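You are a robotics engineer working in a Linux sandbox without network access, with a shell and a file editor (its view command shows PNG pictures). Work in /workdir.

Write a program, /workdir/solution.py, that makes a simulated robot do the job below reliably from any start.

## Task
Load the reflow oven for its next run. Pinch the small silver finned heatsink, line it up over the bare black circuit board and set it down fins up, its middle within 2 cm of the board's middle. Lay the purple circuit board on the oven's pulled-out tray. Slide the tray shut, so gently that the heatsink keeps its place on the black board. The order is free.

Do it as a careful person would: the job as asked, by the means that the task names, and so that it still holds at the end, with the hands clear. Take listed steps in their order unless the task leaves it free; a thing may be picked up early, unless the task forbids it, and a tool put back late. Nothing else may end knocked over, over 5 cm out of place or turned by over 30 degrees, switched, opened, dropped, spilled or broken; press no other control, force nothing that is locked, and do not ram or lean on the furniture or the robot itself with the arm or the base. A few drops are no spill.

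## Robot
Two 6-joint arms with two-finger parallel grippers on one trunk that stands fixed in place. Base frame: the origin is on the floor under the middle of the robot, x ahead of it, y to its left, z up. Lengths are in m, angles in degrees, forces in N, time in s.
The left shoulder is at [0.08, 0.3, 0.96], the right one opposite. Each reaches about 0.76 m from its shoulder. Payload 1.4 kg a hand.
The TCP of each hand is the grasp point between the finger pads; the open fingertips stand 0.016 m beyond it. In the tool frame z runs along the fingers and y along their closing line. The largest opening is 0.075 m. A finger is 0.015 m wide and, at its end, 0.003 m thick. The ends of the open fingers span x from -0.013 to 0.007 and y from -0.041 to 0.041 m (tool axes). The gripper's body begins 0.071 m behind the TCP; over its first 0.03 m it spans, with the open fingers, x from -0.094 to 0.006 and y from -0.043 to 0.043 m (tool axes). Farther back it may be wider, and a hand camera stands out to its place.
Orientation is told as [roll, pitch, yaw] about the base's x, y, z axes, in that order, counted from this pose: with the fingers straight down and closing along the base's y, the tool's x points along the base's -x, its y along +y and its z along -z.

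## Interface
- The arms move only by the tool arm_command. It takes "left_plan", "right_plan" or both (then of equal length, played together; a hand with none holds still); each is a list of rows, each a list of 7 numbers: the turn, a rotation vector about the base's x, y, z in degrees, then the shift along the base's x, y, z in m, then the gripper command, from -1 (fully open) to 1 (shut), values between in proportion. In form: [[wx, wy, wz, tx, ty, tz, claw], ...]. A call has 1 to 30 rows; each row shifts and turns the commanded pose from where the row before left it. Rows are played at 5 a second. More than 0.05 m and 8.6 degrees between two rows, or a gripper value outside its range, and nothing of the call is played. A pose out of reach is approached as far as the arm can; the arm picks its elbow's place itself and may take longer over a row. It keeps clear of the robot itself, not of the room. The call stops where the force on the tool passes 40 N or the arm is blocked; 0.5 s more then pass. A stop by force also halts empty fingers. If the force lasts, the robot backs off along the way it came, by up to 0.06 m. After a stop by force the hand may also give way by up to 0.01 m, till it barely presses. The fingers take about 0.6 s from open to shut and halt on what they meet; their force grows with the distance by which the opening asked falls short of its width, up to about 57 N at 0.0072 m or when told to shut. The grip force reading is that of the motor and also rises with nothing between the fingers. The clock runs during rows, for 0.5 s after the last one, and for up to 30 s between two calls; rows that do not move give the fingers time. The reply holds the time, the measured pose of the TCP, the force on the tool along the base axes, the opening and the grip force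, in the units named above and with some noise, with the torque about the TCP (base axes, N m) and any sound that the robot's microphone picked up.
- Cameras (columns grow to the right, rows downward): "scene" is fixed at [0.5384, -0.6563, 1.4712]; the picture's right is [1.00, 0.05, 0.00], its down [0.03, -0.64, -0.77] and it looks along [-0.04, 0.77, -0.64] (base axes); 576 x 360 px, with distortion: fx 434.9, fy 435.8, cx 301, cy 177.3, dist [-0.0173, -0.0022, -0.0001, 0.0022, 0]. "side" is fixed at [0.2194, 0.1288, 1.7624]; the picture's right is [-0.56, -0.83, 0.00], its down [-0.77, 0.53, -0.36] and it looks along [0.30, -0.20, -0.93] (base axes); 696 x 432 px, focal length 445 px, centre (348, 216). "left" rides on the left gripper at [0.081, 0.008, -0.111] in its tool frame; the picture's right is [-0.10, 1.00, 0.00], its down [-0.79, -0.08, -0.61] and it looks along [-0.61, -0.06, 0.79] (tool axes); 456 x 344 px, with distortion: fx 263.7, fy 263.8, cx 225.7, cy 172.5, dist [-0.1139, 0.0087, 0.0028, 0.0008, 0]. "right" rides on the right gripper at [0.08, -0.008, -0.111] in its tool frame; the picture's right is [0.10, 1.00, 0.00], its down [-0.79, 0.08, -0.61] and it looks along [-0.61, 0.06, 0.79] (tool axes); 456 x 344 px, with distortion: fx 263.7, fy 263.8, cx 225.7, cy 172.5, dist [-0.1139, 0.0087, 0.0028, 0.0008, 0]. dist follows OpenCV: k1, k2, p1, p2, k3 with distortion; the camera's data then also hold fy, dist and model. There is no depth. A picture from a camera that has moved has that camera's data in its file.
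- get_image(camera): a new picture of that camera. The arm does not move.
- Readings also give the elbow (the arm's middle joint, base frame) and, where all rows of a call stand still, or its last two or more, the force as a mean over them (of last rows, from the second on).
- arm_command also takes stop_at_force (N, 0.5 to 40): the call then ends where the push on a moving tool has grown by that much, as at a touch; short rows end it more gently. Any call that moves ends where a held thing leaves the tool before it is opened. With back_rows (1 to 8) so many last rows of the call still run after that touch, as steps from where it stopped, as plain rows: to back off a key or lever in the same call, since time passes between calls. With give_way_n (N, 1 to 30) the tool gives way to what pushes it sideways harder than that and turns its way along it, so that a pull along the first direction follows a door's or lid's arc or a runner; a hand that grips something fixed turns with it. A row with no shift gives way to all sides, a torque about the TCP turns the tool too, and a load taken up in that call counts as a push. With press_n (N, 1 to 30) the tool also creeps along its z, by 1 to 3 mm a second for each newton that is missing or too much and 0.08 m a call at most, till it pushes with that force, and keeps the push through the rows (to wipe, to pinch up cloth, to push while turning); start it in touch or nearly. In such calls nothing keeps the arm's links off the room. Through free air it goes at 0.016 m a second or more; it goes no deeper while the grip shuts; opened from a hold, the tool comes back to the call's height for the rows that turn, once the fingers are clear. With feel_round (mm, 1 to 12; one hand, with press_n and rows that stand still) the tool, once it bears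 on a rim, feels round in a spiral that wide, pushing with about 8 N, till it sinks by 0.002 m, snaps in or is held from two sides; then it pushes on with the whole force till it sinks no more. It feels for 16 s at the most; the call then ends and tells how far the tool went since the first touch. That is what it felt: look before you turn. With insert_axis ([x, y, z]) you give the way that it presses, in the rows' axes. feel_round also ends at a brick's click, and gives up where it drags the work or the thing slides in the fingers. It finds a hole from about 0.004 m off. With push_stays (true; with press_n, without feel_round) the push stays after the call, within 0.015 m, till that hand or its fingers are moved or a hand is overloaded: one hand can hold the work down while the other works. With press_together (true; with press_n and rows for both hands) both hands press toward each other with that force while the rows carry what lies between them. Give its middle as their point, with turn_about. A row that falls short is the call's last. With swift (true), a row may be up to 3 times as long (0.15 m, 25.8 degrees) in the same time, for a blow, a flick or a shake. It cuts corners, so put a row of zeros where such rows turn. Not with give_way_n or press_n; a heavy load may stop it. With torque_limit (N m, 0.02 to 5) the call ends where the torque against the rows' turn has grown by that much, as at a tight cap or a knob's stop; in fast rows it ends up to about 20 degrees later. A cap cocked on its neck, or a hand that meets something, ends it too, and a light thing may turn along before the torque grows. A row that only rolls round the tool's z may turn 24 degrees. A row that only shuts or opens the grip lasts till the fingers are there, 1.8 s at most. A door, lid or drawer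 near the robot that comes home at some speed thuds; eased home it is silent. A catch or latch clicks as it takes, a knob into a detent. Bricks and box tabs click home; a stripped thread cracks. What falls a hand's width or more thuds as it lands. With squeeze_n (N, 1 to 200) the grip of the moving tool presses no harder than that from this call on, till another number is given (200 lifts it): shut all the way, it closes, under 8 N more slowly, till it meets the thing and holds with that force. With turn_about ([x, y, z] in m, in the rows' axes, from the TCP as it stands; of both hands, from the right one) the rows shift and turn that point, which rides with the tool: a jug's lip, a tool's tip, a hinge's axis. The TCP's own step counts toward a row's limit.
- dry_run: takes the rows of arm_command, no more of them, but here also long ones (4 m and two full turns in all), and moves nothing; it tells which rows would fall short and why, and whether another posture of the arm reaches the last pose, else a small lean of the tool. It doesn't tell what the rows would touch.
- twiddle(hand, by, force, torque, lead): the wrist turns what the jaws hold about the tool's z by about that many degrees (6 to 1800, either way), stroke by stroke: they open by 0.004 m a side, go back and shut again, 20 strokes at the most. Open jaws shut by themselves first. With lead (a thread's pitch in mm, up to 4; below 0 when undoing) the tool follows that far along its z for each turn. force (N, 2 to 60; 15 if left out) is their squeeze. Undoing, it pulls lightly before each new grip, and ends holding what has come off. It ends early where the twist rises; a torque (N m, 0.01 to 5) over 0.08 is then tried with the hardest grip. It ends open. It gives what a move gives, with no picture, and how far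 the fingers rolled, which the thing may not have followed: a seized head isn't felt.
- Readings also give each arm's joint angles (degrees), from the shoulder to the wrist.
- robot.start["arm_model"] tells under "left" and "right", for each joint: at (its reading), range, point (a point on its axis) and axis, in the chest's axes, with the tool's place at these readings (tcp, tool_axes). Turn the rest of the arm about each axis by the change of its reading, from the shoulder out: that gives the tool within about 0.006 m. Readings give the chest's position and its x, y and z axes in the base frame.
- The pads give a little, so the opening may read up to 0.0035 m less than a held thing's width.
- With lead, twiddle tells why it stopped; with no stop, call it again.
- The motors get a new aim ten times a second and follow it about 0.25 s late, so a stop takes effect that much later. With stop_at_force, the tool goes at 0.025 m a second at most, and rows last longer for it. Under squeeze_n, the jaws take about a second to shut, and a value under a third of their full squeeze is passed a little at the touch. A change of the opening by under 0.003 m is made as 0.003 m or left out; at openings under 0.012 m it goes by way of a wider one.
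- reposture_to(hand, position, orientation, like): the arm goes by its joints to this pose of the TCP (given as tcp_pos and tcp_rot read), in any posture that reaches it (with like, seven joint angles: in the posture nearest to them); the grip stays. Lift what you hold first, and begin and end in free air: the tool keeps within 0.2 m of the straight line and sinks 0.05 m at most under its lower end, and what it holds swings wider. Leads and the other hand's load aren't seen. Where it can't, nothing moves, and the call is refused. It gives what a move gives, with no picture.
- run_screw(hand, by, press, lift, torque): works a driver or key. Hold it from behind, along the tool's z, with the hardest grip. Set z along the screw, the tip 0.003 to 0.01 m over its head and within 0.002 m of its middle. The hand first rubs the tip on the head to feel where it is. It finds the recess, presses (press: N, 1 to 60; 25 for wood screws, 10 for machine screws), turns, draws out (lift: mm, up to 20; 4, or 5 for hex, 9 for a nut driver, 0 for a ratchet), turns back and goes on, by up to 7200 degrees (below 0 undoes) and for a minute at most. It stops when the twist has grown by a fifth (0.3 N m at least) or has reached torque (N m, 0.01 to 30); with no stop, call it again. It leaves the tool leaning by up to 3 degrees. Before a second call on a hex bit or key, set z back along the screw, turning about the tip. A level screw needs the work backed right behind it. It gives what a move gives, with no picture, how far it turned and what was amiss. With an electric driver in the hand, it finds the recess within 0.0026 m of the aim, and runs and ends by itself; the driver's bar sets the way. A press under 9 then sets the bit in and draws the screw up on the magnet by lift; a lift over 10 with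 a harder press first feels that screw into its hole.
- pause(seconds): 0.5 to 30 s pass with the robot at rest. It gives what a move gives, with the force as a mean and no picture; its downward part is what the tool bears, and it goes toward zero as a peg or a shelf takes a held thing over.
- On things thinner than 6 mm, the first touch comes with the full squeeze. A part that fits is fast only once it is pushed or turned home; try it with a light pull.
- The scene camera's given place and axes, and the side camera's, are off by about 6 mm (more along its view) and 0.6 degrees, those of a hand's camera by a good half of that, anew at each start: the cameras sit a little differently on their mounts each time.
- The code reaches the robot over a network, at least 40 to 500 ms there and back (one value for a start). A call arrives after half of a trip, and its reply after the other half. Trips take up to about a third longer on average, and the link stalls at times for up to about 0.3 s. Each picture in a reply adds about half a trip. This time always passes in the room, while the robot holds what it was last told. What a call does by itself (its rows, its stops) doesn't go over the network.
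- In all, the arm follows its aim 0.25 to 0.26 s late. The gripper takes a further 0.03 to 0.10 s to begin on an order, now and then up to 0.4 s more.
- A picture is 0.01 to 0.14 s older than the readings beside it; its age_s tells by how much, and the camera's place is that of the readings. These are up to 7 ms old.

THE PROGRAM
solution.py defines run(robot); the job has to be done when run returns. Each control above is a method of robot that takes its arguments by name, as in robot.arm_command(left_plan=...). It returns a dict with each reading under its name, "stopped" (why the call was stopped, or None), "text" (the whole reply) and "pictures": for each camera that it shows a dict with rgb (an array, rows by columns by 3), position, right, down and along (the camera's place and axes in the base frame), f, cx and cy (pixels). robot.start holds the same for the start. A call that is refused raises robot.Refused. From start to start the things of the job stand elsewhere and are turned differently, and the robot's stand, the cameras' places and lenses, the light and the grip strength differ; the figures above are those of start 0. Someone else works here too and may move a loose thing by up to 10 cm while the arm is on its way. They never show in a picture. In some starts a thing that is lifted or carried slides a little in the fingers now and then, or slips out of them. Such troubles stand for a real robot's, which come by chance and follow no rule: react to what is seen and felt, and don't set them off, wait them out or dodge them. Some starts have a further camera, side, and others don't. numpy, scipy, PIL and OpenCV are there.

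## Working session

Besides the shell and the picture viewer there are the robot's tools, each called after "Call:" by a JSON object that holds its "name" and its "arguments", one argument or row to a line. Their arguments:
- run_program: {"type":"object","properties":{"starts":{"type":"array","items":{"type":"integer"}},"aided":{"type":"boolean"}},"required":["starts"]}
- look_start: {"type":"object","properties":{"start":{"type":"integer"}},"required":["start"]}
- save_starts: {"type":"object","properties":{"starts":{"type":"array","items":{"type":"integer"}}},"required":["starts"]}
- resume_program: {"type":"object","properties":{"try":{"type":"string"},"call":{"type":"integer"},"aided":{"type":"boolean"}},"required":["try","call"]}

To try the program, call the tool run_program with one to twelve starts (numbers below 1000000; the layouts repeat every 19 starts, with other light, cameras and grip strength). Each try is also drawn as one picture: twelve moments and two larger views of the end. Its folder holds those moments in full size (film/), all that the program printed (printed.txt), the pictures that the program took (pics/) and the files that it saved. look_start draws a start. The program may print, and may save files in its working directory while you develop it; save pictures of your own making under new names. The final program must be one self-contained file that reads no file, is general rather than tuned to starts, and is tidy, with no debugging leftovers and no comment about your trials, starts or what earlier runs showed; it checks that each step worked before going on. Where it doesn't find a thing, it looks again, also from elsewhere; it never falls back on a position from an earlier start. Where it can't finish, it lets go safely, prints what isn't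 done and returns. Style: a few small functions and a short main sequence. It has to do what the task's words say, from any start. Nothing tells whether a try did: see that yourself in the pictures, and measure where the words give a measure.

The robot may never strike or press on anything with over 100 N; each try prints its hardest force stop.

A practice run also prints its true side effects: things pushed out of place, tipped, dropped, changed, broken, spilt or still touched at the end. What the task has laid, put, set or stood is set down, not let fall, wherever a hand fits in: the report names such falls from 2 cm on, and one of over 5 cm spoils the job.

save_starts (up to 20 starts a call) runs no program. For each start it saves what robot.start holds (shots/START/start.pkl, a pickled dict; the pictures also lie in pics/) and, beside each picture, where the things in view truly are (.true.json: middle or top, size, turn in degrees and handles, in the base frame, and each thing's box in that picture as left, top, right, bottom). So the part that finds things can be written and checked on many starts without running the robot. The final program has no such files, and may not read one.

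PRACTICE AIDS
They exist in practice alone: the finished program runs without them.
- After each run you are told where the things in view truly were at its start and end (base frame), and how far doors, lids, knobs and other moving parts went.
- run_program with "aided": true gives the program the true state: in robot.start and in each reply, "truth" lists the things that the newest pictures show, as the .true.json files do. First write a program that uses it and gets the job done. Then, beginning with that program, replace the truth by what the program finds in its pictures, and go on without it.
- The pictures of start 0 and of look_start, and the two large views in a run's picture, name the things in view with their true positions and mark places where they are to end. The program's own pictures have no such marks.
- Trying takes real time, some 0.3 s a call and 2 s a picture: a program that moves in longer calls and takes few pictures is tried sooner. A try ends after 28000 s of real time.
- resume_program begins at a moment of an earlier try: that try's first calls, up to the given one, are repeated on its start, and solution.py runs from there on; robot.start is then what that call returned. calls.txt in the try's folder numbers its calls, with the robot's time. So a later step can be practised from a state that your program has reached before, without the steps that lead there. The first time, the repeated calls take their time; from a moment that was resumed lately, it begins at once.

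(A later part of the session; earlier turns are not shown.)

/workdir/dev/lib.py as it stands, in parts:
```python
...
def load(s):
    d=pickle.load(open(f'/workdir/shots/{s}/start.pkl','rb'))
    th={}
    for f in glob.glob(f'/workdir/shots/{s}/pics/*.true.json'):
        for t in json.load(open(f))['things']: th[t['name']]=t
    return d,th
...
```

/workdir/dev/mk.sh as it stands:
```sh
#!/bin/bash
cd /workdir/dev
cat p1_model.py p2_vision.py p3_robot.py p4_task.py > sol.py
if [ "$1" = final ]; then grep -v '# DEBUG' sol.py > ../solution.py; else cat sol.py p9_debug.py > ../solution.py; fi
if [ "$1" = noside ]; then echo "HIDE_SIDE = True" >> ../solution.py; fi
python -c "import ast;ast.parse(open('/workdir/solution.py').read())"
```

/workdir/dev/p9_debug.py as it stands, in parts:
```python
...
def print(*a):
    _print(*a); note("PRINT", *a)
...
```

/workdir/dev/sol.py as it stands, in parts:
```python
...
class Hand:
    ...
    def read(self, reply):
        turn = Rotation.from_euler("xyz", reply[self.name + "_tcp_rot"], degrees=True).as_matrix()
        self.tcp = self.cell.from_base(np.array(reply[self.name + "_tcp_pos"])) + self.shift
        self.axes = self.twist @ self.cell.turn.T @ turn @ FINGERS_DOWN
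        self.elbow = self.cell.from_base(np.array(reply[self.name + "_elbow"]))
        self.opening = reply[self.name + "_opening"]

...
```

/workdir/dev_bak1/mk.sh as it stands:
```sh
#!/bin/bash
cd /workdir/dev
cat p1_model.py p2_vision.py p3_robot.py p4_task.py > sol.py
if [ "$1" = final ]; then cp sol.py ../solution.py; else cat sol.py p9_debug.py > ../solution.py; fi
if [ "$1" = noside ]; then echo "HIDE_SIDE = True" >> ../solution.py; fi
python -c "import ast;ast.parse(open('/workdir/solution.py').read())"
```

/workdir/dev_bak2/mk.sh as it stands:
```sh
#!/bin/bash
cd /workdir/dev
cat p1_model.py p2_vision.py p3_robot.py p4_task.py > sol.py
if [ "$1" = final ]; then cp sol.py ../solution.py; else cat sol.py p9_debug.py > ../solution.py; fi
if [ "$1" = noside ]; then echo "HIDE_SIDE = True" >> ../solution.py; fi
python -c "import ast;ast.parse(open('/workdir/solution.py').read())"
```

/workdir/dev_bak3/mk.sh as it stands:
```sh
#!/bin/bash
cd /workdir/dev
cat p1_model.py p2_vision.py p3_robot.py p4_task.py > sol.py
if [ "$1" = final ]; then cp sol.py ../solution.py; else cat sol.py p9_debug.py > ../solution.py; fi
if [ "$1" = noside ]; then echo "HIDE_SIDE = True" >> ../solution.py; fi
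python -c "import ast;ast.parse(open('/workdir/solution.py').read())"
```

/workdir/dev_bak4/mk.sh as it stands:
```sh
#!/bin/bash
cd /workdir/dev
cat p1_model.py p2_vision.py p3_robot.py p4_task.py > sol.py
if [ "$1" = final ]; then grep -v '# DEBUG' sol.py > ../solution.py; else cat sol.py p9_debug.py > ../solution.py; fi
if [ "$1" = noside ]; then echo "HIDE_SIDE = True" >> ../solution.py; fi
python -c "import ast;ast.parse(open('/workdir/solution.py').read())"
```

```bash
cd /workdir/dev && grep -l "held thing left\|slipped" ../runs/*/printed.txt; python - <<'E'
import pickle,glob,os,numpy as np
for d in sorted(glob.glob('../runs/*/notes.txt')):
    N=open(d).read()
    if 'held thing left' not in N or not os.path.exists(d.replace('notes.txt','log.pkl')): continue
    P=pickle.load(open(d.replace('notes.txt','log.pkl'),'rb')); L=P['log'] if isinstance(P,dict) else P
    T0={t['name']:t for t in L[0][2].get('truth') or []}
    if 'reflow oven tray' not in T0: print(d,'no truth'); continue
    o=np.array(T0['reflow oven tray']['top'])*[1,1,0]
    for i,(n,kw,r) in enumerate(L):
        if 'held thing left' in (r.get('stopped') or ''):
            h='left' if 'left_plan' in kw else 'right'; name='heatsink' if L[i-1][2].get(h+'_opening',0.04)>0.03 else 'lighting board'
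            def at(j):
                for t in L[j][2].get('truth') or []:
                    if t['name']==name: return np.round((np.array(t['centre'])-o)*1000).astype(int), t.get('yaw')
            print(d.split('/')[2],i,name,at(i-1),at(i),at(i+2))
E
```

```text
../runs/007_start13/printed.txt
../runs/012_start40/printed.txt
../runs/013_start13/printed.txt
../runs/013_start18/printed.txt
../runs/013_start2/printed.txt
../runs/016_start21/printed.txt
../runs/022_start51/printed.txt
../runs/028_start209/printed.txt
../runs/031_start322/printed.txt
012_start40 129 heatsink (array([ -10, -195,  884]), 65.0) (array([ -15, -207,  861]), 68.0) (array([ -15, -207,  861]), 68.0)
012_start40 171 lighting board (array([-51, 102, 902]), -166.0) (array([-41, 100, 893]), -166.0) (array([-41, 100, 893]), -166.0)
013_start2 248 heatsink (array([ -26, -274,  880]), 68.0) (array([ -32, -282,  861]), 62.0) (array([ -32, -282,  861]), 62.0)
022_start51 331 heatsink (array([-130, -374,  891]), -31.0) (array([-149, -368,  861]), -41.0) (array([-149, -368,  861]), -41.0)
028_start209 68 lighting board (array([-36, 174, 908]), -155.0) (array([-64, 197, 857]), -133.0) (array([-64, 197, 857]), -133.0)
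031_start322 113 heatsink (array([ -34, -198,  891]), 81.0) (array([ -34, -219,  861]), 86.0) (array([ -34, -219,  861]), 86.0)
031_start322 200 heatsink (array([ -9, -40, 936]), 13.0) (array([-14, -28, 899]), 8.0) (array([-14, -28, 899]), 8.0)
```

```bash
cd /workdir/dev && ./mk.sh final && cp ../solution.py sol_final1.py && cd .. && wc -l solution.py && grep -n "DEBUG\|truth\|open(\|pickle" solution.py; awk 'length>120' solution.py | wc -l; python -m pyflakes solution.py 2>&1 | head; grep -n "#" solution.py | cut -c1-150 | head -70; md5sum solution.py
```

```text
1402 solution.py
0
python3.13: No module named pyflakes
18:# ---------------------------------------------------------------- the cell and the robot
22:# Tints weigh a picture's red, green, blue and roughness; a thing outweighs its surroundings in its tint.
27:# Boxes as (low corner, high corner, tint).
36:    ((0.0995, -0.16, 0.981), (0.10, 0.16, 1.0545), DARK),       # fascia
37:    ((0.099, 0.003, 1.006), (0.10, 0.136, 1.038), DARK),        # display
38:    ((0.0995, -0.158, 0.884), (0.10, 0.158, 0.962), DARK),      # mouth
41:    ((0.10, -0.1695, 0.858), (0.40, 0.1695, 1.06), WHITE),      # oven
42:    ((0.0405, -0.469, 0.855), (0.279, -0.291, 0.88), WHITE),    # microscope base
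43:    ((-0.08, 0.301, 0.857), (0.12, 0.539, 0.871), WHITE),       # stencil printer base
44:    ((-0.08, 0.301, 0.8705), (0.12, 0.539, 0.871), WHITE),      # its top, as its sides mirror the bench
48:    ((0.082, -0.135, 1.005), (0.10, -0.035, 1.04)),             # oven controls
49:    ((0.06, -0.455, 0.88), (0.09, -0.30, 0.895)),               # microscope controls
50:    ((0.11, -0.43, 0.95), (0.28, -0.33, 1.18)),                 # microscope head
51:    ((-0.095, 0.325, 0.87), (0.12, 0.515, 0.90)),               # stencil frame
52:    ((-0.04, 0.465, 0.90), (0.08, 0.515, 0.94)),                # squeegee
53:    ((-0.11, -0.70, 0.85), (0.15, -0.59, 0.875)),               # crimper base
54:    ((0.04, -0.68, 0.85), (0.15, -0.51, 0.91)),                 # crimper feed
55:    ((-0.04, -0.675, 0.88), (0.15, -0.625, 1.05)),              # crimper head
56:    ((-0.17, -0.67, 1.0), (-0.04, -0.63, 1.16)),                # crimper lever
58:TRUNK = ((-0.1, -0.42, 0.78), (0.175, 0.42, 0.87))              # in the base frame
60:WRIST = np.array([-0.044, 0.0, -0.166])                         # in the tool frame
61:EYE = np.array([0.08, 0.0, -0.111])                             # the hand's camera
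62:EYE_AXES = np.array([[0, 0.79, -0.61], [1, 0, 0], [0, 0.61, 0.79]])     # across, away from the fingers, along
63:PINCH = np.array([-0.003, 0.0, 0.008])                          # where the pads take a low thing
68:# Covariances of a pose's error, as [shift, turn in radians].
70:FIRST_DOUBT = np.diag([0.014] * 3 + [0.05] * 3) ** 2            # a hand before its first look
72:DRIFT = np.diag([0.007] * 3 + [0.04] * 3) ** 2                  # what a metre of travel adds
199:# ---------------------------------------------------------------- pictures
438:# ---------------------------------------------------------------- the parts
443:    point: tuple        # where the pads close
444:    heading: float      # the hand's yaw
446:    opening: float      # of the fingers on their way in
447:    height: float       # of the fingertips over the part's foot
448:    play: float         # how far the pinch may move toward the hand
460:    marks: list         # to find it by
461:    details: list       # to measure it by from nearby
463:    ridges: list        # whatever stands high enough to be pinched, as (x range, y range, top)
464:    clear: float        # a match of its marks that nothing else comes up to
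465:    proof: float        # the same for its details
467:    grain: tuple = (0, 0, 0)                        # the direction in which its details follow closely
469:    base: "Part" = None                             # what it belongs on, if not the bare tray
470:    misses: list = field(default_factory=list)      # places where it seemed to be, but could not be got
539:# ---------------------------------------------------------------- the cell as seen, and the hands
758:            if len(self.load):      # carried low and over the bench, in case it slips
814:# ---------------------------------------------------------------- finding things
972:# ---------------------------------------------------------------- planning a transfer
1039:        if self.base:       # best square to the base
1149:# ---------------------------------------------------------------- the steps of the job
1171:            return transfer     # it lay still in between: the view from here is merely too flat
1365:    for part in cell.parts:     # they ride in with the tray
c4068dbf3adc010ff64ec8f3a02016c3  solution.py
```

Call:
{"name": "run_program", "arguments": {
  "starts": [400,401,402,403,404,405,406,407,408,409]
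}}

```text
start 400: the program ran to its end; ended at 430 s after 247 calls; force stops 0; side effects: none; picture: runs/035_start400/film.png
truly, at the start (base frame, m): heatsink middle [0.414, -0.088, 0.861], turned 65.0 degrees; bare bus board middle [0.549, 0.042, 0.887], turned -84.0 degrees; lighting board middle [0.484, 0.361, 0.857], turned -165.0 degrees; reflow oven tray top [0.54, 0.15, 0.886], turned -90.0 degrees; reflow oven drawer middle [0.495, 0.15, 0.899], slid to 0.2 (shut 0.0, open 0.2); inspection microscope save button middle [0.605, -0.29, 0.883], slid to -0.0 (shut 0.0, open 0.003); inspection microscope  switch middle [0.615, -0.162, 0.885], turned to -7.0 degrees (shut -7.0, open 7.0); crimper lever middle [0.503, -0.5, 1.033], turned to -38.0 degrees (shut -38.0, open 2.0); inspection microscope middle [0.7, -0.23, 1.015], turned -90.0 degrees; stencil printer lid middle [0.553, 0.57, 0.884], turned to -0.0 degrees (shut 0.0, open 100.0); microscope head middle [0.712, -0.23, 1.072], slid to 0.0 (shut 0.0, open 0.03); reflow oven start button middle [0.636, 0.1, 1.022], slid to -0.0 (shut 0.0, open 0.003); reflow oven power switch middle [0.634, 0.03, 1.022], turned to -7.0 degrees (shut -7.0, open 7.0); stencil squeegee middle [0.569, 0.64, 0.913], slid to 0.0 (shut 0.0, open 0.14)
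truly, at the end (base frame, m): reflow oven drawer middle [0.695, 0.15, 0.899], slid to 0.0 (shut 0.0, open 0.2); crimper lever middle [0.503, -0.5, 1.033], turned to -38.0 degrees (shut -38.0, open 2.0); inspection microscope save button middle [0.605, -0.29, 0.883], slid to -0.0 (shut 0.0, open 0.003); stencil printer lid middle [0.553, 0.57, 0.884], turned to -0.0 degrees (shut 0.0, open 100.0); inspection microscope  switch middle [0.615, -0.162, 0.885], turned to -7.0 degrees (shut -7.0, open 7.0); reflow oven start button middle [0.636, 0.1, 1.022], slid to -0.0 (shut 0.0, open 0.003); microscope head middle [0.712, -0.23, 1.072], slid to 0.0 (shut 0.0, open 0.03); stencil squeegee middle [0.569, 0.64, 0.913], slid to 0.0 (shut 0.0, open 0.14)
truly, parts that move: reflow oven drawer slides from 0 (shut) to 200 (open) mm: 200 at the start, -0 to 200 on the way, 0 at the end; inspection microscope save button slides from 0 (shut) to 3 (open) mm: -0 at the start, -0 to -0 on the way, -0 at the end; inspection microscope  switch turns from -7 (shut) to 7 (open) degrees: -7 at the start, -7 to -7 on the way, -7 at the end; crimper lever turns from -38 (shut) to 2 (open) degrees: -38 at the start, -38 to -38 on the way, -38 at the end; stencil printer lid turns from 0 (shut) to 100 (open) degrees: -0 at the start, -0 to -0 on the way, -0 at the end; microscope head slides from 0 (shut) to 30 (open) mm: 0 at the start, 0 to 0 on the way, 0 at the end; reflow oven start button slides from 0 (shut) to 3 (open) mm: -0 at the start, -0 to -0 on the way, -0 at the end; reflow oven power switch turns from -7 (shut) to 7 (open) degrees: -7 at the start, -7 to -7 on the way, -7 at the end
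Looking again: the heatsink is not where it seemed to be.
Done: the tray is loaded and shut.

start 401: the program ran to its end; ended at 341 s after 257 calls; force stops 0; side effects: none; picture: runs/035_start401/film.png
truly, at the start (base frame, m): heatsink middle [0.584, -0.181, 0.861], turned 63.0 degrees; bare bus board middle [0.609, 0.025, 0.887], turned 119.0 degrees; lighting board middle [0.437, 0.262, 0.857], turned 112.0 degrees; reflow oven tray top [0.59, 0.0, 0.886], turned -90.0 degrees; reflow oven drawer middle [0.545, 0.0, 0.899], slid to 0.2 (shut 0.0, open 0.2); stencil printer lid middle [0.603, 0.42, 0.884], turned to -0.0 degrees (shut 0.0, open 100.0); inspection microscope  switch middle [0.665, -0.312, 0.885], turned to -7.0 degrees (shut -7.0, open 7.0); stencil squeegee middle [0.619, 0.49, 0.913], slid to 0.0 (shut 0.0, open 0.14); inspection microscope save button middle [0.655, -0.44, 0.883], slid to -0.0 (shut 0.0, open 0.003); reflow oven power switch middle [0.684, -0.12, 1.022], turned to -7.0 degrees (shut -7.0, open 7.0); inspection microscope middle [0.75, -0.38, 1.015], turned -90.0 degrees; reflow oven start button middle [0.686, -0.05, 1.022], slid to -0.0 (shut 0.0, open 0.003); microscope head middle [0.762, -0.38, 1.072], slid to 0.0 (shut 0.0, open 0.03)
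truly, at the end (base frame, m): reflow oven drawer middle [0.745, 0.0, 0.899], slid to 0.0 (shut 0.0, open 0.2); stencil printer lid middle [0.603, 0.42, 0.884], turned to -0.0 degrees (shut 0.0, open 100.0); stencil squeegee middle [0.619, 0.49, 0.913], slid to 0.0 (shut 0.0, open 0.14); inspection microscope  switch middle [0.665, -0.312, 0.885], turned to -7.0 degrees (shut -7.0, open 7.0); inspection microscope save button middle [0.655, -0.44, 0.883], slid to -0.0 (shut 0.0, open 0.003); crimper lever middle [0.553, -0.65, 1.033], turned to -38.0 degrees (shut -38.0, open 2.0); reflow oven power switch middle [0.684, -0.12, 1.022], turned to -7.0 degrees (shut -7.0, open 7.0)
truly, parts that move: reflow oven drawer slides from 0 (shut) to 200 (open) mm: 200 at the start, -0 to 200 on the way, 0 at the end; stencil printer lid turns from 0 (shut) to 100 (open) degrees: -0 at the start, -0 to -0 on the way, -0 at the end; inspection microscope  switch turns from -7 (shut) to 7 (open) degrees: -7 at the start, -7 to -7 on the way, -7 at the end; stencil squeegee slides from 0 (shut) to 140 (open) mm: 0 at the start, 0 to 0 on the way, 0 at the end; inspection microscope save button slides from 0 (shut) to 3 (open) mm: -0 at the start, -0 to -0 on the way, -0 at the end; reflow oven power switch turns from -7 (shut) to 7 (open) degrees: -7 at the start, -7 to -7 on the way, -7 at the end; reflow oven start button slides from 0 (shut) to 3 (open) mm: -0 at the start, -0 to -0 on the way, -0 at the end; microscope head slides from 0 (shut) to 30 (open) mm: 0 at the start, 0 to 0 on the way, 0 at the end
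Done: the tray is loaded and shut.

start 402: the program ran to its end; ended at 480 s after 286 calls; force stops 0; side effects: none; picture: runs/035_start402/film.png
truly, at the start (base frame, m): heatsink middle [0.455, -0.339, 0.861], turned 133.0 degrees; bare bus board middle [0.577, 0.017, 0.887], turned 112.0 degrees; lighting board middle [0.433, 0.238, 0.857], turned -47.0 degrees; reflow oven tray top [0.59, 0.0, 0.886], turned -90.0 degrees; reflow oven drawer middle [0.545, 0.0, 0.899], slid to 0.2 (shut 0.0, open 0.2); stencil printer lid middle [0.603, 0.42, 0.884], turned to -0.0 degrees (shut 0.0, open 100.0); stencil squeegee middle [0.619, 0.49, 0.913], slid to 0.0 (shut 0.0, open 0.14); inspection microscope save button middle [0.655, -0.44, 0.883], slid to -0.0 (shut 0.0, open 0.003); inspection microscope  switch middle [0.665, -0.312, 0.885], turned to -7.0 degrees (shut -7.0, open 7.0); silicone mat middle [0.52, -0.93, 0.852], turned -90.0 degrees
truly, at the end (base frame, m): reflow oven drawer middle [0.745, 0.0, 0.899], slid to 0.0 (shut 0.0, open 0.2); stencil printer lid middle [0.603, 0.42, 0.884], turned to -0.0 degrees (shut 0.0, open 100.0); crimper lever middle [0.553, -0.65, 1.033], turned to -38.0 degrees (shut -38.0, open 2.0); inspection microscope  switch middle [0.665, -0.312, 0.885], turned to -7.0 degrees (shut -7.0, open 7.0); stencil squeegee middle [0.619, 0.49, 0.913], slid to 0.0 (shut 0.0, open 0.14); inspection microscope save button middle [0.655, -0.44, 0.883], slid to -0.0 (shut 0.0, open 0.003)
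truly, parts that move: reflow oven drawer slides from 0 (shut) to 200 (open) mm: 200 at the start, -0 to 200 on the way, 0 at the end; stencil printer lid turns from 0 (shut) to 100 (open) degrees: -0 at the start, -0 to -0 on the way, -0 at the end; stencil squeegee slides from 0 (shut) to 140 (open) mm: 0 at the start, 0 to 0 on the way, 0 at the end; inspection microscope save button slides from 0 (shut) to 3 (open) mm: -0 at the start, -0 to -0 on the way, -0 at the end; inspection microscope  switch turns from -7 (shut) to 7 (open) degrees: -7 at the start, -7 to -7 on the way, -7 at the end; crimper lever turns from -38 (shut) to 2 (open) degrees: -38 at the start, -38 to -38 on the way, -38 at the end; reflow oven start button slides from 0 (shut) to 3 (open) mm: -0 at the start, -0 to -0 on the way, -0 at the end; reflow oven power switch turns from -7 (shut) to 7 (open) degrees: -7 at the start, -7 to -7 on the way, -7 at the end
Looking again: the right arm was stopped: stopped in row 5 (right hand): the held thing left the tool; the commanded pose is now the measured one.
While putting it back: the heatsink slipped out of the fingers.
Done: the tray is loaded and shut.

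start 403: the program ran to its end; ended at 316 s after 215 calls; force stops 0; side effects: none; picture: runs/035_start403/film.png
truly, at the start (base frame, m): heatsink middle [0.406, -0.256, 0.861], turned -10.0 degrees; bare bus board middle [0.496, 0.116, 0.887], turned -49.0 degrees; lighting board middle [0.444, 0.306, 0.857], turned -104.0 degrees; reflow oven tray top [0.49, 0.1, 0.886], turned -90.0 degrees; reflow oven drawer middle [0.445, 0.1, 0.899], slid to 0.2 (shut 0.0, open 0.2); stencil printer lid middle [0.503, 0.52, 0.884], turned to -0.0 degrees (shut 0.0, open 100.0); inspection microscope save button middle [0.555, -0.34, 0.883], slid to -0.0 (shut 0.0, open 0.003); inspection microscope  switch middle [0.565, -0.212, 0.885], turned to -7.0 degrees (shut -7.0, open 7.0); stencil squeegee middle [0.519, 0.59, 0.913], slid to 0.0 (shut 0.0, open 0.14); crimper lever middle [0.453, -0.55, 1.033], turned to -38.0 degrees (shut -38.0, open 2.0); reflow oven start button middle [0.586, 0.05, 1.022], slid to -0.0 (shut 0.0, open 0.003); inspection microscope middle [0.65, -0.28, 1.015], turned -90.0 degrees; reflow oven power switch middle [0.584, -0.02, 1.022], turned to -7.0 degrees (shut -7.0, open 7.0); microscope head middle [0.662, -0.28, 1.072], slid to 0.0 (shut 0.0, open 0.03); reflow oven middle [0.74, 0.1, 0.955], turned -90.0 degrees
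truly, at the end (base frame, m): reflow oven drawer middle [0.645, 0.1, 0.899], slid to 0.0 (shut 0.0, open 0.2); crimper lever middle [0.453, -0.55, 1.033], turned to -38.0 degrees (shut -38.0, open 2.0); inspection microscope save button middle [0.555, -0.34, 0.883], slid to -0.0 (shut 0.0, open 0.003); stencil printer lid middle [0.503, 0.52, 0.884], turned to -0.0 degrees (shut 0.0, open 100.0); inspection microscope  switch middle [0.565, -0.212, 0.885], turned to -7.0 degrees (shut -7.0, open 7.0); stencil squeegee middle [0.519, 0.59, 0.913], slid to 0.0 (shut 0.0, open 0.14); microscope head middle [0.662, -0.28, 1.072], slid to 0.0 (shut 0.0, open 0.03); reflow oven start button middle [0.586, 0.05, 1.022], slid to -0.0 (shut 0.0, open 0.003); inspection microscope middle [0.65, -0.28, 1.015], turned -90.0 degrees; reflow oven power switch middle [0.584, -0.02, 1.022], turned to -7.0 degrees (shut -7.0, open 7.0)
truly, parts that move: reflow oven drawer slides from 0 (shut) to 200 (open) mm: 200 at the start, -0 to 200 on the way, 0 at the end; stencil printer lid turns from 0 (shut) to 100 (open) degrees: -0 at the start, -0 to -0 on the way, -0 at the end; inspection microscope save button slides from 0 (shut) to 3 (open) mm: -0 at the start, -0 to -0 on the way, -0 at the end; inspection microscope  switch turns from -7 (shut) to 7 (open) degrees: -7 at the start, -7 to -7 on the way, -7 at the end; stencil squeegee slides from 0 (shut) to 140 (open) mm: 0 at the start, 0 to 0 on the way, 0 at the end; crimper lever turns from -38 (shut) to 2 (open) degrees: -38 at the start, -38 to -38 on the way, -38 at the end; reflow oven start button slides from 0 (shut) to 3 (open) mm: -0 at the start, -0 to -0 on the way, -0 at the end; reflow oven power switch turns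 from -7 (shut) to 7 (open) degrees: -7 at the start, -7 to -7 on the way, -7 at the end
Done: the tray is loaded and shut.

start 404: the program ran to its end; ended at 497 s after 318 calls; force stops 0; side effects: none; picture: runs/035_start404/film.png
truly, at the start (base frame, m): heatsink middle [0.594, -0.4, 0.861], turned -85.0 degrees; bare bus board middle [0.633, -0.056, 0.887], turned 158.0 degrees; lighting board middle [0.568, 0.14, 0.857], turned -139.0 degrees; reflow oven tray top [0.59, -0.05, 0.886], turned -90.0 degrees; reflow oven drawer middle [0.545, -0.05, 0.899], slid to 0.2 (shut 0.0, open 0.2); stencil printer lid middle [0.603, 0.37, 0.884], turned to -0.0 degrees (shut 0.0, open 100.0); stencil squeegee middle [0.619, 0.44, 0.913], slid to 0.0 (shut 0.0, open 0.14); crimper lever middle [0.553, -0.7, 1.033], turned to -38.0 degrees (shut -38.0, open 2.0); inspection microscope save button middle [0.655, -0.49, 0.883], slid to -0.0 (shut 0.0, open 0.003); inspection microscope  switch middle [0.665, -0.362, 0.885], turned to -7.0 degrees (shut -7.0, open 7.0); encoder board middle [0.53, 0.71, 0.857], turned -90.0 degrees
truly, at the end (base frame, m): reflow oven drawer middle [0.745, -0.05, 0.899], slid to 0.0 (shut 0.0, open 0.2); stencil printer lid middle [0.603, 0.37, 0.884], turned to -0.0 degrees (shut 0.0, open 100.0); stencil squeegee middle [0.619, 0.44, 0.913], slid to 0.0 (shut 0.0, open 0.14); inspection microscope  switch middle [0.665, -0.362, 0.885], turned to -7.0 degrees (shut -7.0, open 7.0); inspection microscope save button middle [0.655, -0.49, 0.883], slid to -0.0 (shut 0.0, open 0.003); reflow oven power switch middle [0.684, -0.17, 1.022], turned to -7.0 degrees (shut -7.0, open 7.0)
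truly, parts that move: reflow oven drawer slides from 0 (shut) to 200 (open) mm: 200 at the start, -0 to 200 on the way, 0 at the end; stencil printer lid turns from 0 (shut) to 100 (open) degrees: -0 at the start, -0 to -0 on the way, -0 at the end; stencil squeegee slides from 0 (shut) to 140 (open) mm: 0 at the start, 0 to 0 on the way, 0 at the end; crimper lever turns from -38 (shut) to 2 (open) degrees: -38 at the start, -38 to -38 on the way, -38 at the end; inspection microscope save button slides from 0 (shut) to 3 (open) mm: -0 at the start, -0 to -0 on the way, -0 at the end; inspection microscope  switch turns from -7 (shut) to 7 (open) degrees: -7 at the start, -7 to -7 on the way, -7 at the end; reflow oven power switch turns from -7 (shut) to 7 (open) degrees: -7 at the start, -7 to -7 on the way, -7 at the end; reflow oven start button slides from 0 (shut) to 3 (open) mm: -0 at the start, -0 to -0 on the way, -0 at the end
Looking again: the left hand was held up on its way.
Done: the tray is loaded and shut.

start 405: the program ran to its end; ended at 406 s after 242 calls; force stops 0; side effects: none; picture: runs/035_start405/film.png
truly, at the start (base frame, m): heatsink middle [0.571, -0.347, 0.861], turned 16.0 degrees; bare bus board middle [0.614, -0.011, 0.887], turned 158.0 degrees; lighting board middle [0.433, 0.207, 0.857], turned 158.0 degrees; reflow oven tray top [0.59, 0.0, 0.886], turned -90.0 degrees; reflow oven drawer middle [0.545, 0.0, 0.899], slid to 0.2 (shut 0.0, open 0.2); stencil printer lid middle [0.603, 0.42, 0.884], turned to -0.0 degrees (shut 0.0, open 100.0); stencil squeegee middle [0.619, 0.49, 0.913], slid to 0.0 (shut 0.0, open 0.14); inspection microscope save button middle [0.655, -0.44, 0.883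], slid to -0.0 (shut 0.0, open 0.003); inspection microscope  switch middle [0.665, -0.312, 0.885], turned to -7.0 degrees (shut -7.0, open 7.0); silicone mat middle [0.52, -0.93, 0.852], turned -90.0 degrees
truly, at the end (base frame, m): reflow oven drawer middle [0.745, 0.0, 0.899], slid to 0.0 (shut 0.0, open 0.2); stencil printer lid middle [0.603, 0.42, 0.884], turned to -0.0 degrees (shut 0.0, open 100.0); stencil squeegee middle [0.619, 0.49, 0.913], slid to 0.0 (shut 0.0, open 0.14); inspection microscope  switch middle [0.665, -0.312, 0.885], turned to -7.0 degrees (shut -7.0, open 7.0); inspection microscope save button middle [0.655, -0.44, 0.883], slid to -0.0 (shut 0.0, open 0.003); crimper lever middle [0.553, -0.65, 1.033], turned to -38.0 degrees (shut -38.0, open 2.0); reflow oven power switch middle [0.684, -0.12, 1.022], turned to -7.0 degrees (shut -7.0, open 7.0)
truly, parts that move: reflow oven drawer slides from 0 (shut) to 200 (open) mm: 200 at the start, -0 to 200 on the way, 0 at the end; stencil printer lid turns from 0 (shut) to 100 (open) degrees: -0 at the start, -0 to -0 on the way, -0 at the end; stencil squeegee slides from 0 (shut) to 140 (open) mm: 0 at the start, 0 to 0 on the way, 0 at the end; inspection microscope save button slides from 0 (shut) to 3 (open) mm: -0 at the start, -0 to -0 on the way, -0 at the end; inspection microscope  switch turns from -7 (shut) to 7 (open) degrees: -7 at the start, -7 to -7 on the way, -7 at the end; crimper lever turns from -38 (shut) to 2 (open) degrees: -38 at the start, -38 to -38 on the way, -38 at the end; reflow oven start button slides from 0 (shut) to 3 (open) mm: -0 at the start, -0 to -0 on the way, -0 at the end; reflow oven power switch turns from -7 (shut) to 7 (open) degrees: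 -7 at the start, -7 to -7 on the way, -7 at the end
Looking again: the purple board is not where it seemed to be.
Done: the tray is loaded and shut.

start 406: the program ran to its end; ended at 362 s after 253 calls; force stops 0; side effects: none; picture: runs/035_start406/film.png
truly, at the start (base frame, m): heatsink middle [0.45, -0.327, 0.861], turned 17.0 degrees; bare bus board middle [0.559, 0.056, 0.887], turned -3.0 degrees; lighting board middle [0.46, 0.316, 0.857], turned -91.0 degrees; reflow oven tray top [0.59, 0.05, 0.886], turned -90.0 degrees; reflow oven drawer middle [0.545, 0.05, 0.899], slid to 0.2 (shut 0.0, open 0.2); stencil printer lid middle [0.603, 0.47, 0.884], turned to -0.0 degrees (shut 0.0, open 100.0); stencil squeegee middle [0.619, 0.54, 0.913], slid to 0.0 (shut 0.0, open 0.14); crimper lever middle [0.553, -0.6, 1.033], turned to -38.0 degrees (shut -38.0, open 2.0); inspection microscope save button middle [0.655, -0.39, 0.883], slid to -0.0 (shut 0.0, open 0.003); inspection microscope  switch middle [0.665, -0.262, 0.885], turned to -7.0 degrees (shut -7.0, open 7.0)
truly, at the end (base frame, m): reflow oven drawer middle [0.745, 0.05, 0.899], slid to 0.0 (shut 0.0, open 0.2); stencil printer lid middle [0.603, 0.47, 0.884], turned to -0.0 degrees (shut 0.0, open 100.0); crimper lever middle [0.553, -0.6, 1.033], turned to -38.0 degrees (shut -38.0, open 2.0); stencil squeegee middle [0.619, 0.54, 0.913], slid to 0.0 (shut 0.0, open 0.14); inspection microscope save button middle [0.655, -0.39, 0.883], slid to -0.0 (shut 0.0, open 0.003); inspection microscope  switch middle [0.665, -0.262, 0.885], turned to -7.0 degrees (shut -7.0, open 7.0)
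truly, parts that move: reflow oven drawer slides from 0 (shut) to 200 (open) mm: 200 at the start, -0 to 200 on the way, 0 at the end; stencil printer lid turns from 0 (shut) to 100 (open) degrees: -0 at the start, -0 to -0 on the way, -0 at the end; stencil squeegee slides from 0 (shut) to 140 (open) mm: 0 at the start, 0 to 0 on the way, 0 at the end; crimper lever turns from -38 (shut) to 2 (open) degrees: -38 at the start, -38 to -38 on the way, -38 at the end; inspection microscope save button slides from 0 (shut) to 3 (open) mm: -0 at the start, -0 to -0 on the way, -0 at the end; inspection microscope  switch turns from -7 (shut) to 7 (open) degrees: -7 at the start, -7 to -7 on the way, -7 at the end; reflow oven start button slides from 0 (shut) to 3 (open) mm: -0 at the start, -0 to -0 on the way, -0 at the end; reflow oven power switch turns from -7 (shut) to 7 (open) degrees: -7 at the start, -7 to -7 on the way, -7 at the end
Done: the tray is loaded and shut.

start 407: the program ran to its end; ended at 413 s after 254 calls; force stops 0; side effects: none; picture: runs/035_start407/film.png
truly, at the start (base frame, m): heatsink middle [0.506, -0.25, 0.861], turned -113.0 degrees; bare bus board middle [0.503, -0.073, 0.887], turned 100.0 degrees; lighting board middle [0.501, 0.2, 0.857], turned 84.0 degrees; reflow oven tray top [0.54, -0.05, 0.886], turned -90.0 degrees; reflow oven drawer middle [0.495, -0.05, 0.899], slid to 0.2 (shut 0.0, open 0.2); stencil printer lid middle [0.553, 0.37, 0.884], turned to -0.0 degrees (shut 0.0, open 100.0); stencil squeegee middle [0.569, 0.44, 0.913], slid to 0.0 (shut 0.0, open 0.14); inspection microscope  switch middle [0.615, -0.362, 0.885], turned to -7.0 degrees (shut -7.0, open 7.0); inspection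 microscope save button middle [0.605, -0.49, 0.883], slid to -0.0 (shut 0.0, open 0.003); reflow oven power switch middle [0.634, -0.17, 1.022], turned to -7.0 degrees (shut -7.0, open 7.0); reflow oven start button middle [0.636, -0.1, 1.022], slid to -0.0 (shut 0.0, open 0.003); inspection microscope middle [0.7, -0.43, 1.015], turned -90.0 degrees; microscope head middle [0.712, -0.43, 1.072], slid to 0.0 (shut 0.0, open 0.03); crimper lever middle [0.503, -0.7, 1.033], turned to -38.0 degrees (shut -38.0, open 2.0)
truly, at the end (base frame, m): reflow oven drawer middle [0.695, -0.05, 0.899], slid to 0.0 (shut 0.0, open 0.2); stencil printer lid middle [0.553, 0.37, 0.884], turned to -0.0 degrees (shut 0.0, open 100.0); stencil squeegee middle [0.569, 0.44, 0.913], slid to 0.0 (shut 0.0, open 0.14); inspection microscope  switch middle [0.615, -0.362, 0.885], turned to -7.0 degrees (shut -7.0, open 7.0); reflow oven power switch middle [0.634, -0.17, 1.022], turned to -7.0 degrees (shut -7.0, open 7.0); inspection microscope save button middle [0.605, -0.49, 0.883], slid to -0.0 (shut 0.0, open 0.003); reflow oven start button middle [0.636, -0.1, 1.022], slid to -0.0 (shut 0.0, open 0.003); crimper lever middle [0.503, -0.7, 1.033], turned to -38.0 degrees (shut -38.0, open 2.0); microscope head middle [0.712, -0.43, 1.072], slid to 0.0 (shut 0.0, open 0.03)
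truly, parts that move: reflow oven drawer slides from 0 (shut) to 200 (open) mm: 200 at the start, 0 to 200 on the way, 0 at the end; stencil printer lid turns from 0 (shut) to 100 (open) degrees: -0 at the start, -0 to -0 on the way, -0 at the end; stencil squeegee slides from 0 (shut) to 140 (open) mm: 0 at the start, 0 to 0 on the way, 0 at the end; inspection microscope  switch turns from -7 (shut) to 7 (open) degrees: -7 at the start, -7 to -7 on the way, -7 at the end; inspection microscope save button slides from 0 (shut) to 3 (open) mm: -0 at the start, -0 to -0 on the way, -0 at the end; reflow oven power switch turns from -7 (shut) to 7 (open) degrees: -7 at the start, -7 to -7 on the way, -7 at the end; reflow oven start button slides from 0 (shut) to 3 (open) mm: -0 at the start, -0 to -0 on the way, -0 at the end; microscope head slides from 0 (shut) to 30 (open) mm: 0 at the start, 0 to 0 on the way, 0 at the end
Looking again: the right arm was stopped: stopped in row 3 (right hand): the held thing left the tool; the commanded pose is now the measured one.
While putting it back: the heatsink slipped out of the fingers.
Done: the tray is loaded and shut.

start 408: the program ran to its end; ended at 300 s after 205 calls; force stops 0; side effects: none; picture: runs/035_start408/film.png
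truly, at the start (base frame, m): heatsink middle [0.44, -0.281, 0.861], turned -166.0 degrees; bare bus board middle [0.563, -0.163, 0.887], turned -145.0 degrees; lighting board middle [0.456, 0.197, 0.857], turned 117.0 degrees; reflow oven tray top [0.59, -0.05, 0.886], turned -90.0 degrees; reflow oven drawer middle [0.545, -0.05, 0.899], slid to 0.2 (shut 0.0, open 0.2); stencil printer lid middle [0.603, 0.37, 0.884], turned to -0.0 degrees (shut 0.0, open 100.0); stencil squeegee middle [0.619, 0.44, 0.913], slid to 0.0 (shut 0.0, open 0.14); inspection microscope save button middle [0.655, -0.49, 0.883], slid to -0.0 (shut 0.0, open 0.003); inspection microscope  switch middle [0.665, -0.362, 0.885], turned to -7.0 degrees (shut -7.0, open 7.0); encoder board middle [0.53, 0.71, 0.857], turned -90.0 degrees
truly, at the end (base frame, m): reflow oven drawer middle [0.745, -0.05, 0.899], slid to 0.0 (shut 0.0, open 0.2); stencil printer lid middle [0.603, 0.37, 0.884], turned to -0.0 degrees (shut 0.0, open 100.0); stencil squeegee middle [0.619, 0.44, 0.913], slid to 0.0 (shut 0.0, open 0.14); inspection microscope  switch middle [0.665, -0.362, 0.885], turned to -7.0 degrees (shut -7.0, open 7.0); reflow oven power switch middle [0.684, -0.17, 1.022], turned to -7.0 degrees (shut -7.0, open 7.0); inspection microscope save button middle [0.655, -0.49, 0.883], slid to -0.0 (shut 0.0, open 0.003)
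truly, parts that move: reflow oven drawer slides from 0 (shut) to 200 (open) mm: 200 at the start, -0 to 200 on the way, 0 at the end; stencil printer lid turns from 0 (shut) to 100 (open) degrees: -0 at the start, -0 to -0 on the way, -0 at the end; stencil squeegee slides from 0 (shut) to 140 (open) mm: 0 at the start, 0 to 0 on the way, 0 at the end; inspection microscope save button slides from 0 (shut) to 3 (open) mm: -0 at the start, -0 to -0 on the way, -0 at the end; inspection microscope  switch turns from -7 (shut) to 7 (open) degrees: -7 at the start, -7 to -7 on the way, -7 at the end; reflow oven power switch turns from -7 (shut) to 7 (open) degrees: -7 at the start, -7 to -7 on the way, -7 at the end; reflow oven start button slides from 0 (shut) to 3 (open) mm: -0 at the start, -0 to -0 on the way, -0 at the end; microscope head slides from 0 (shut) to 30 (open) mm: 0 at the start, 0 to 0 on the way, 0 at the end
Done: the tray is loaded and shut.

start 409: the program ran to its end; ended at 284 s after 212 calls; force stops 0; side effects: none; picture: runs/035_start409/film.png
truly, at the start (base frame, m): heatsink middle [0.556, -0.255, 0.861], turned 103.0 degrees; bare bus board middle [0.601, -0.031, 0.887], turned 129.0 degrees; lighting board middle [0.47, 0.25, 0.857], turned 3.0 degrees; reflow oven tray top [0.59, 0.0, 0.886], turned -90.0 degrees; reflow oven drawer middle [0.545, 0.0, 0.899], slid to 0.2 (shut 0.0, open 0.2); stencil printer lid middle [0.603, 0.42, 0.884], turned to -0.0 degrees (shut 0.0, open 100.0); inspection microscope  switch middle [0.665, -0.312, 0.885], turned to -7.0 degrees (shut -7.0, open 7.0); stencil squeegee middle [0.619, 0.49, 0.913], slid to 0.0 (shut 0.0, open 0.14); inspection microscope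 save button middle [0.655, -0.44, 0.883], slid to -0.0 (shut 0.0, open 0.003); reflow oven power switch middle [0.684, -0.12, 1.022], turned to -7.0 degrees (shut -7.0, open 7.0); inspection microscope middle [0.75, -0.38, 1.015], turned -90.0 degrees; reflow oven start button middle [0.686, -0.05, 1.022], slid to -0.0 (shut 0.0, open 0.003); crimper lever middle [0.553, -0.65, 1.033], turned to -38.0 degrees (shut -38.0, open 2.0); microscope head middle [0.762, -0.38, 1.072], slid to 0.0 (shut 0.0, open 0.03)
truly, at the end (base frame, m): reflow oven drawer middle [0.745, 0.0, 0.899], slid to 0.0 (shut 0.0, open 0.2); stencil printer lid middle [0.603, 0.42, 0.884], turned to -0.0 degrees (shut 0.0, open 100.0); stencil squeegee middle [0.619, 0.49, 0.913], slid to 0.0 (shut 0.0, open 0.14); inspection microscope  switch middle [0.665, -0.312, 0.885], turned to -7.0 degrees (shut -7.0, open 7.0); inspection microscope save button middle [0.655, -0.44, 0.883], slid to -0.0 (shut 0.0, open 0.003); crimper lever middle [0.553, -0.65, 1.033], turned to -38.0 degrees (shut -38.0, open 2.0)
truly, parts that move: reflow oven drawer slides from 0 (shut) to 200 (open) mm: 200 at the start, -0 to 200 on the way, 0 at the end; stencil printer lid turns from 0 (shut) to 100 (open) degrees: -0 at the start, -0 to -0 on the way, -0 at the end; inspection microscope  switch turns from -7 (shut) to 7 (open) degrees: -7 at the start, -7 to -7 on the way, -7 at the end; stencil squeegee slides from 0 (shut) to 140 (open) mm: 0 at the start, 0 to 0 on the way, 0 at the end; inspection microscope save button slides from 0 (shut) to 3 (open) mm: -0 at the start, -0 to -0 on the way, -0 at the end; reflow oven power switch turns from -7 (shut) to 7 (open) degrees: -7 at the start, -7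 to -7 on the way, -7 at the end; reflow oven start button slides from 0 (shut) to 3 (open) mm: -0 at the start, -0 to -0 on the way, -0 at the end; crimper lever turns from -38 (shut) to 2 (open) degrees: -38 at the start, -38 to -38 on the way, -38 at the end
Done: the tray is loaded and shut.
```

```bash
cd /workdir/runs && ls 035_start404 035_start404/pics | head -90 | tr '\n' ' '; cat 035_start404/pics/$(ls 035_start404/pics | grep json | head -1) | head -40
```

```text
035_start404: calls.txt film film.png pics printed.txt solution.py  035_start404/pics: 000_left.json 000_left.png 000_right.json 000_right.png 000_scene.json 000_scene.png 000_side.json 000_side.png 011_left.json 011_left.png 012_right.json 012_right.png 013_scene.json 013_scene.png 014_side.json 014_side.png 020_left.json 020_left.png 026_left.json 026_left.png 114_left.json 114_left.png 115_right.json 115_right.png 116_scene.json 116_scene.png 117_side.json 117_side.png 122_left.json 122_left.png 128_left.json 128_left.png 161_left.json 161_left.png 162_scene.json 162_scene.png 163_side.json 163_side.png 193_left.json 193_left.png 194_right.json 194_right.png 195_scene.json 195_scene.png 196_side.json 196_side.png 200_right.json 200_right.png 205_right.json 205_right.png 248_right.json 248_right.png 264_right.json 264_right.png 292_left.json 292_left.png 293_right.json 293_right.png 294_scene.json 294_scene.png 295_side.json 295_side.png 299_right.json 299_right.png 307_left.json 307_left.png 359_left.json 359_left.png 360_right.json 360_right.png 361_scene.json 361_scene.png 362_side.json 362_side.png {"position": [0.3136, 0.3075, 1.0045], "right": [0.1092, 0.994, -0.0018], "down": [0.7943, -0.0862, 0.6013], "along": [0.5975, -0.0671, -0.799], "f": 263.7, "cx": 225.7, "cy": 172.5, "fy": 263.8, "dist":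 [-0.1139, 0.0087, 0.0028, 0.0008, 0], "model": "radial", "age_s": 0.024}
```

View /workdir/runs/035_start404/film.png

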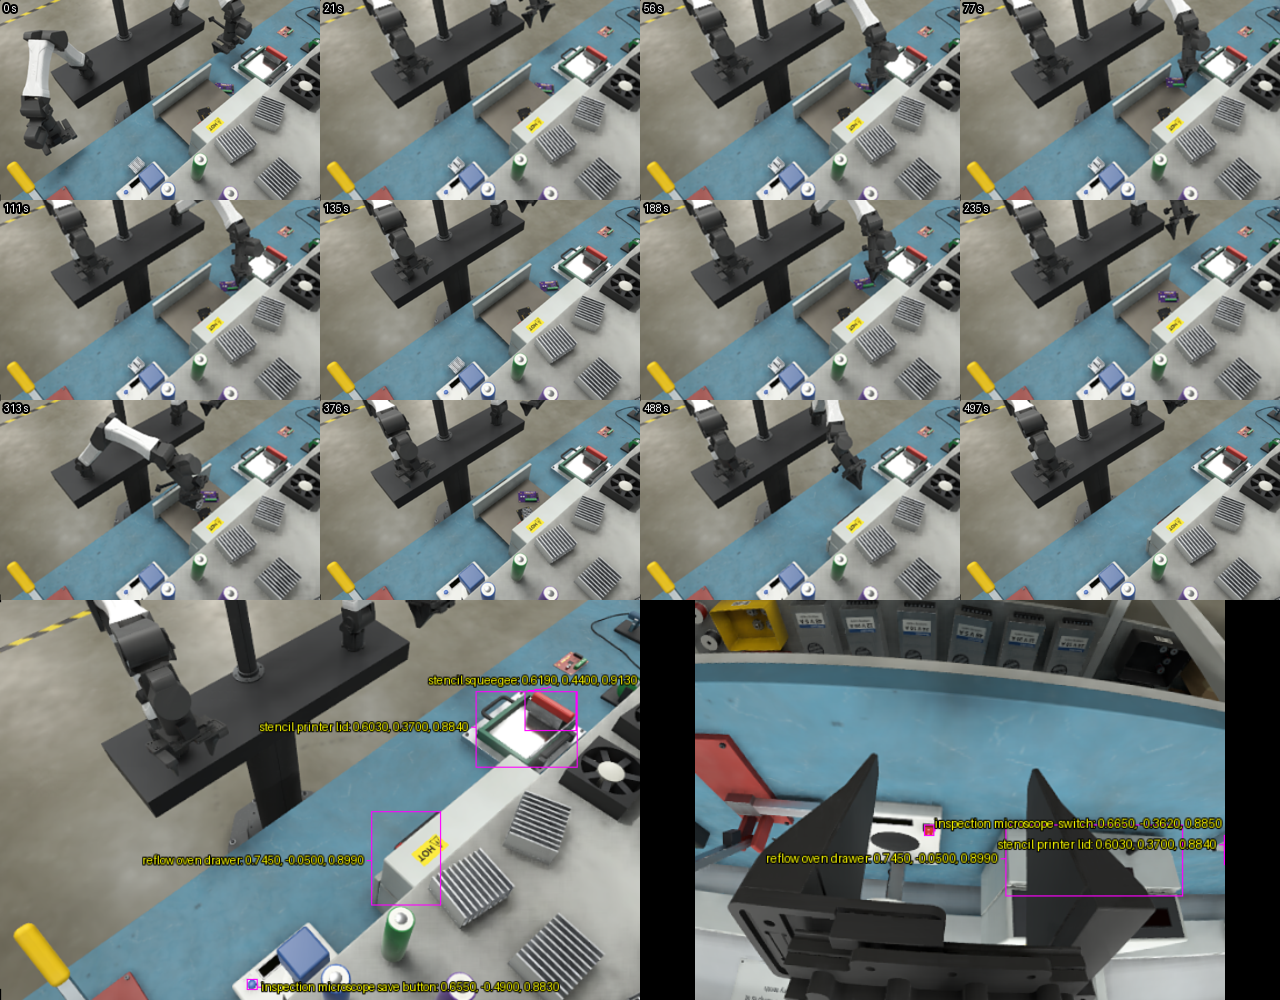

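```bash
cd /workdir/dev && ./mk.sh
```

```text
(no output)
```

Call:
{"name": "run_program", "arguments": {
  "starts": [404],
  "aided": true
}}

```text
start 404: the program ran to its end; ended at 716 s after 425 calls; force stops 0; side effects: none; picture: runs/036_start404/film.png
truly, at the start (base frame, m): heatsink middle [0.594, -0.4, 0.861], turned -85.0 degrees; bare bus board middle [0.633, -0.056, 0.887], turned 158.0 degrees; lighting board middle [0.568, 0.14, 0.857], turned -139.0 degrees; reflow oven tray top [0.59, -0.05, 0.886], turned -90.0 degrees; reflow oven drawer middle [0.545, -0.05, 0.899], slid to 0.2 (shut 0.0, open 0.2); stencil printer lid middle [0.603, 0.37, 0.884], turned to -0.0 degrees (shut 0.0, open 100.0); stencil squeegee middle [0.619, 0.44, 0.913], slid to 0.0 (shut 0.0, open 0.14); crimper lever middle [0.553, -0.7, 1.033], turned to -38.0 degrees (shut -38.0, open 2.0); inspection microscope save button middle [0.655, -0.49, 0.883], slid to -0.0 (shut 0.0, open 0.003); inspection microscope  switch middle [0.665, -0.362, 0.885], turned to -7.0 degrees (shut -7.0, open 7.0); encoder board middle [0.53, 0.71, 0.857], turned -90.0 degrees
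truly, at the end (base frame, m): reflow oven drawer middle [0.745, -0.05, 0.899], slid to 0.0 (shut 0.0, open 0.2); stencil printer lid middle [0.603, 0.37, 0.884], turned to -0.0 degrees (shut 0.0, open 100.0); stencil squeegee middle [0.619, 0.44, 0.913], slid to 0.0 (shut 0.0, open 0.14); inspection microscope  switch middle [0.665, -0.362, 0.885], turned to -7.0 degrees (shut -7.0, open 7.0); inspection microscope save button middle [0.655, -0.49, 0.883], slid to -0.0 (shut 0.0, open 0.003); reflow oven power switch middle [0.684, -0.17, 1.022], turned to -7.0 degrees (shut -7.0, open 7.0)
truly, parts that move: reflow oven drawer slides from 0 (shut) to 200 (open) mm: 200 at the start, -0 to 200 on the way, 0 at the end; stencil printer lid turns from 0 (shut) to 100 (open) degrees: -0 at the start, -0 to -0 on the way, -0 at the end; stencil squeegee slides from 0 (shut) to 140 (open) mm: 0 at the start, 0 to 0 on the way, 0 at the end; crimper lever turns from -38 (shut) to 2 (open) degrees: -38 at the start, -38 to -38 on the way, -38 at the end; inspection microscope save button slides from 0 (shut) to 3 (open) mm: -0 at the start, -0 to -0 on the way, -0 at the end; inspection microscope  switch turns from -7 (shut) to 7 (open) degrees: -7 at the start, -7 to -7 on the way, -7 at the end; reflow oven power switch turns from -7 (shut) to 7 (open) degrees: -7 at the start, -7 to -7 on the way, -7 at the end; reflow oven start button slides from 0 (shut) to 3 (open) mm: -0 at the start, -0 to -0 on the way, -0 at the end
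Looking again: the left hand was held up on its way.
Looking again: the purple board is not where it seemed to be.
Done: the tray is loaded and shut.
calls 426 cpu 118
```

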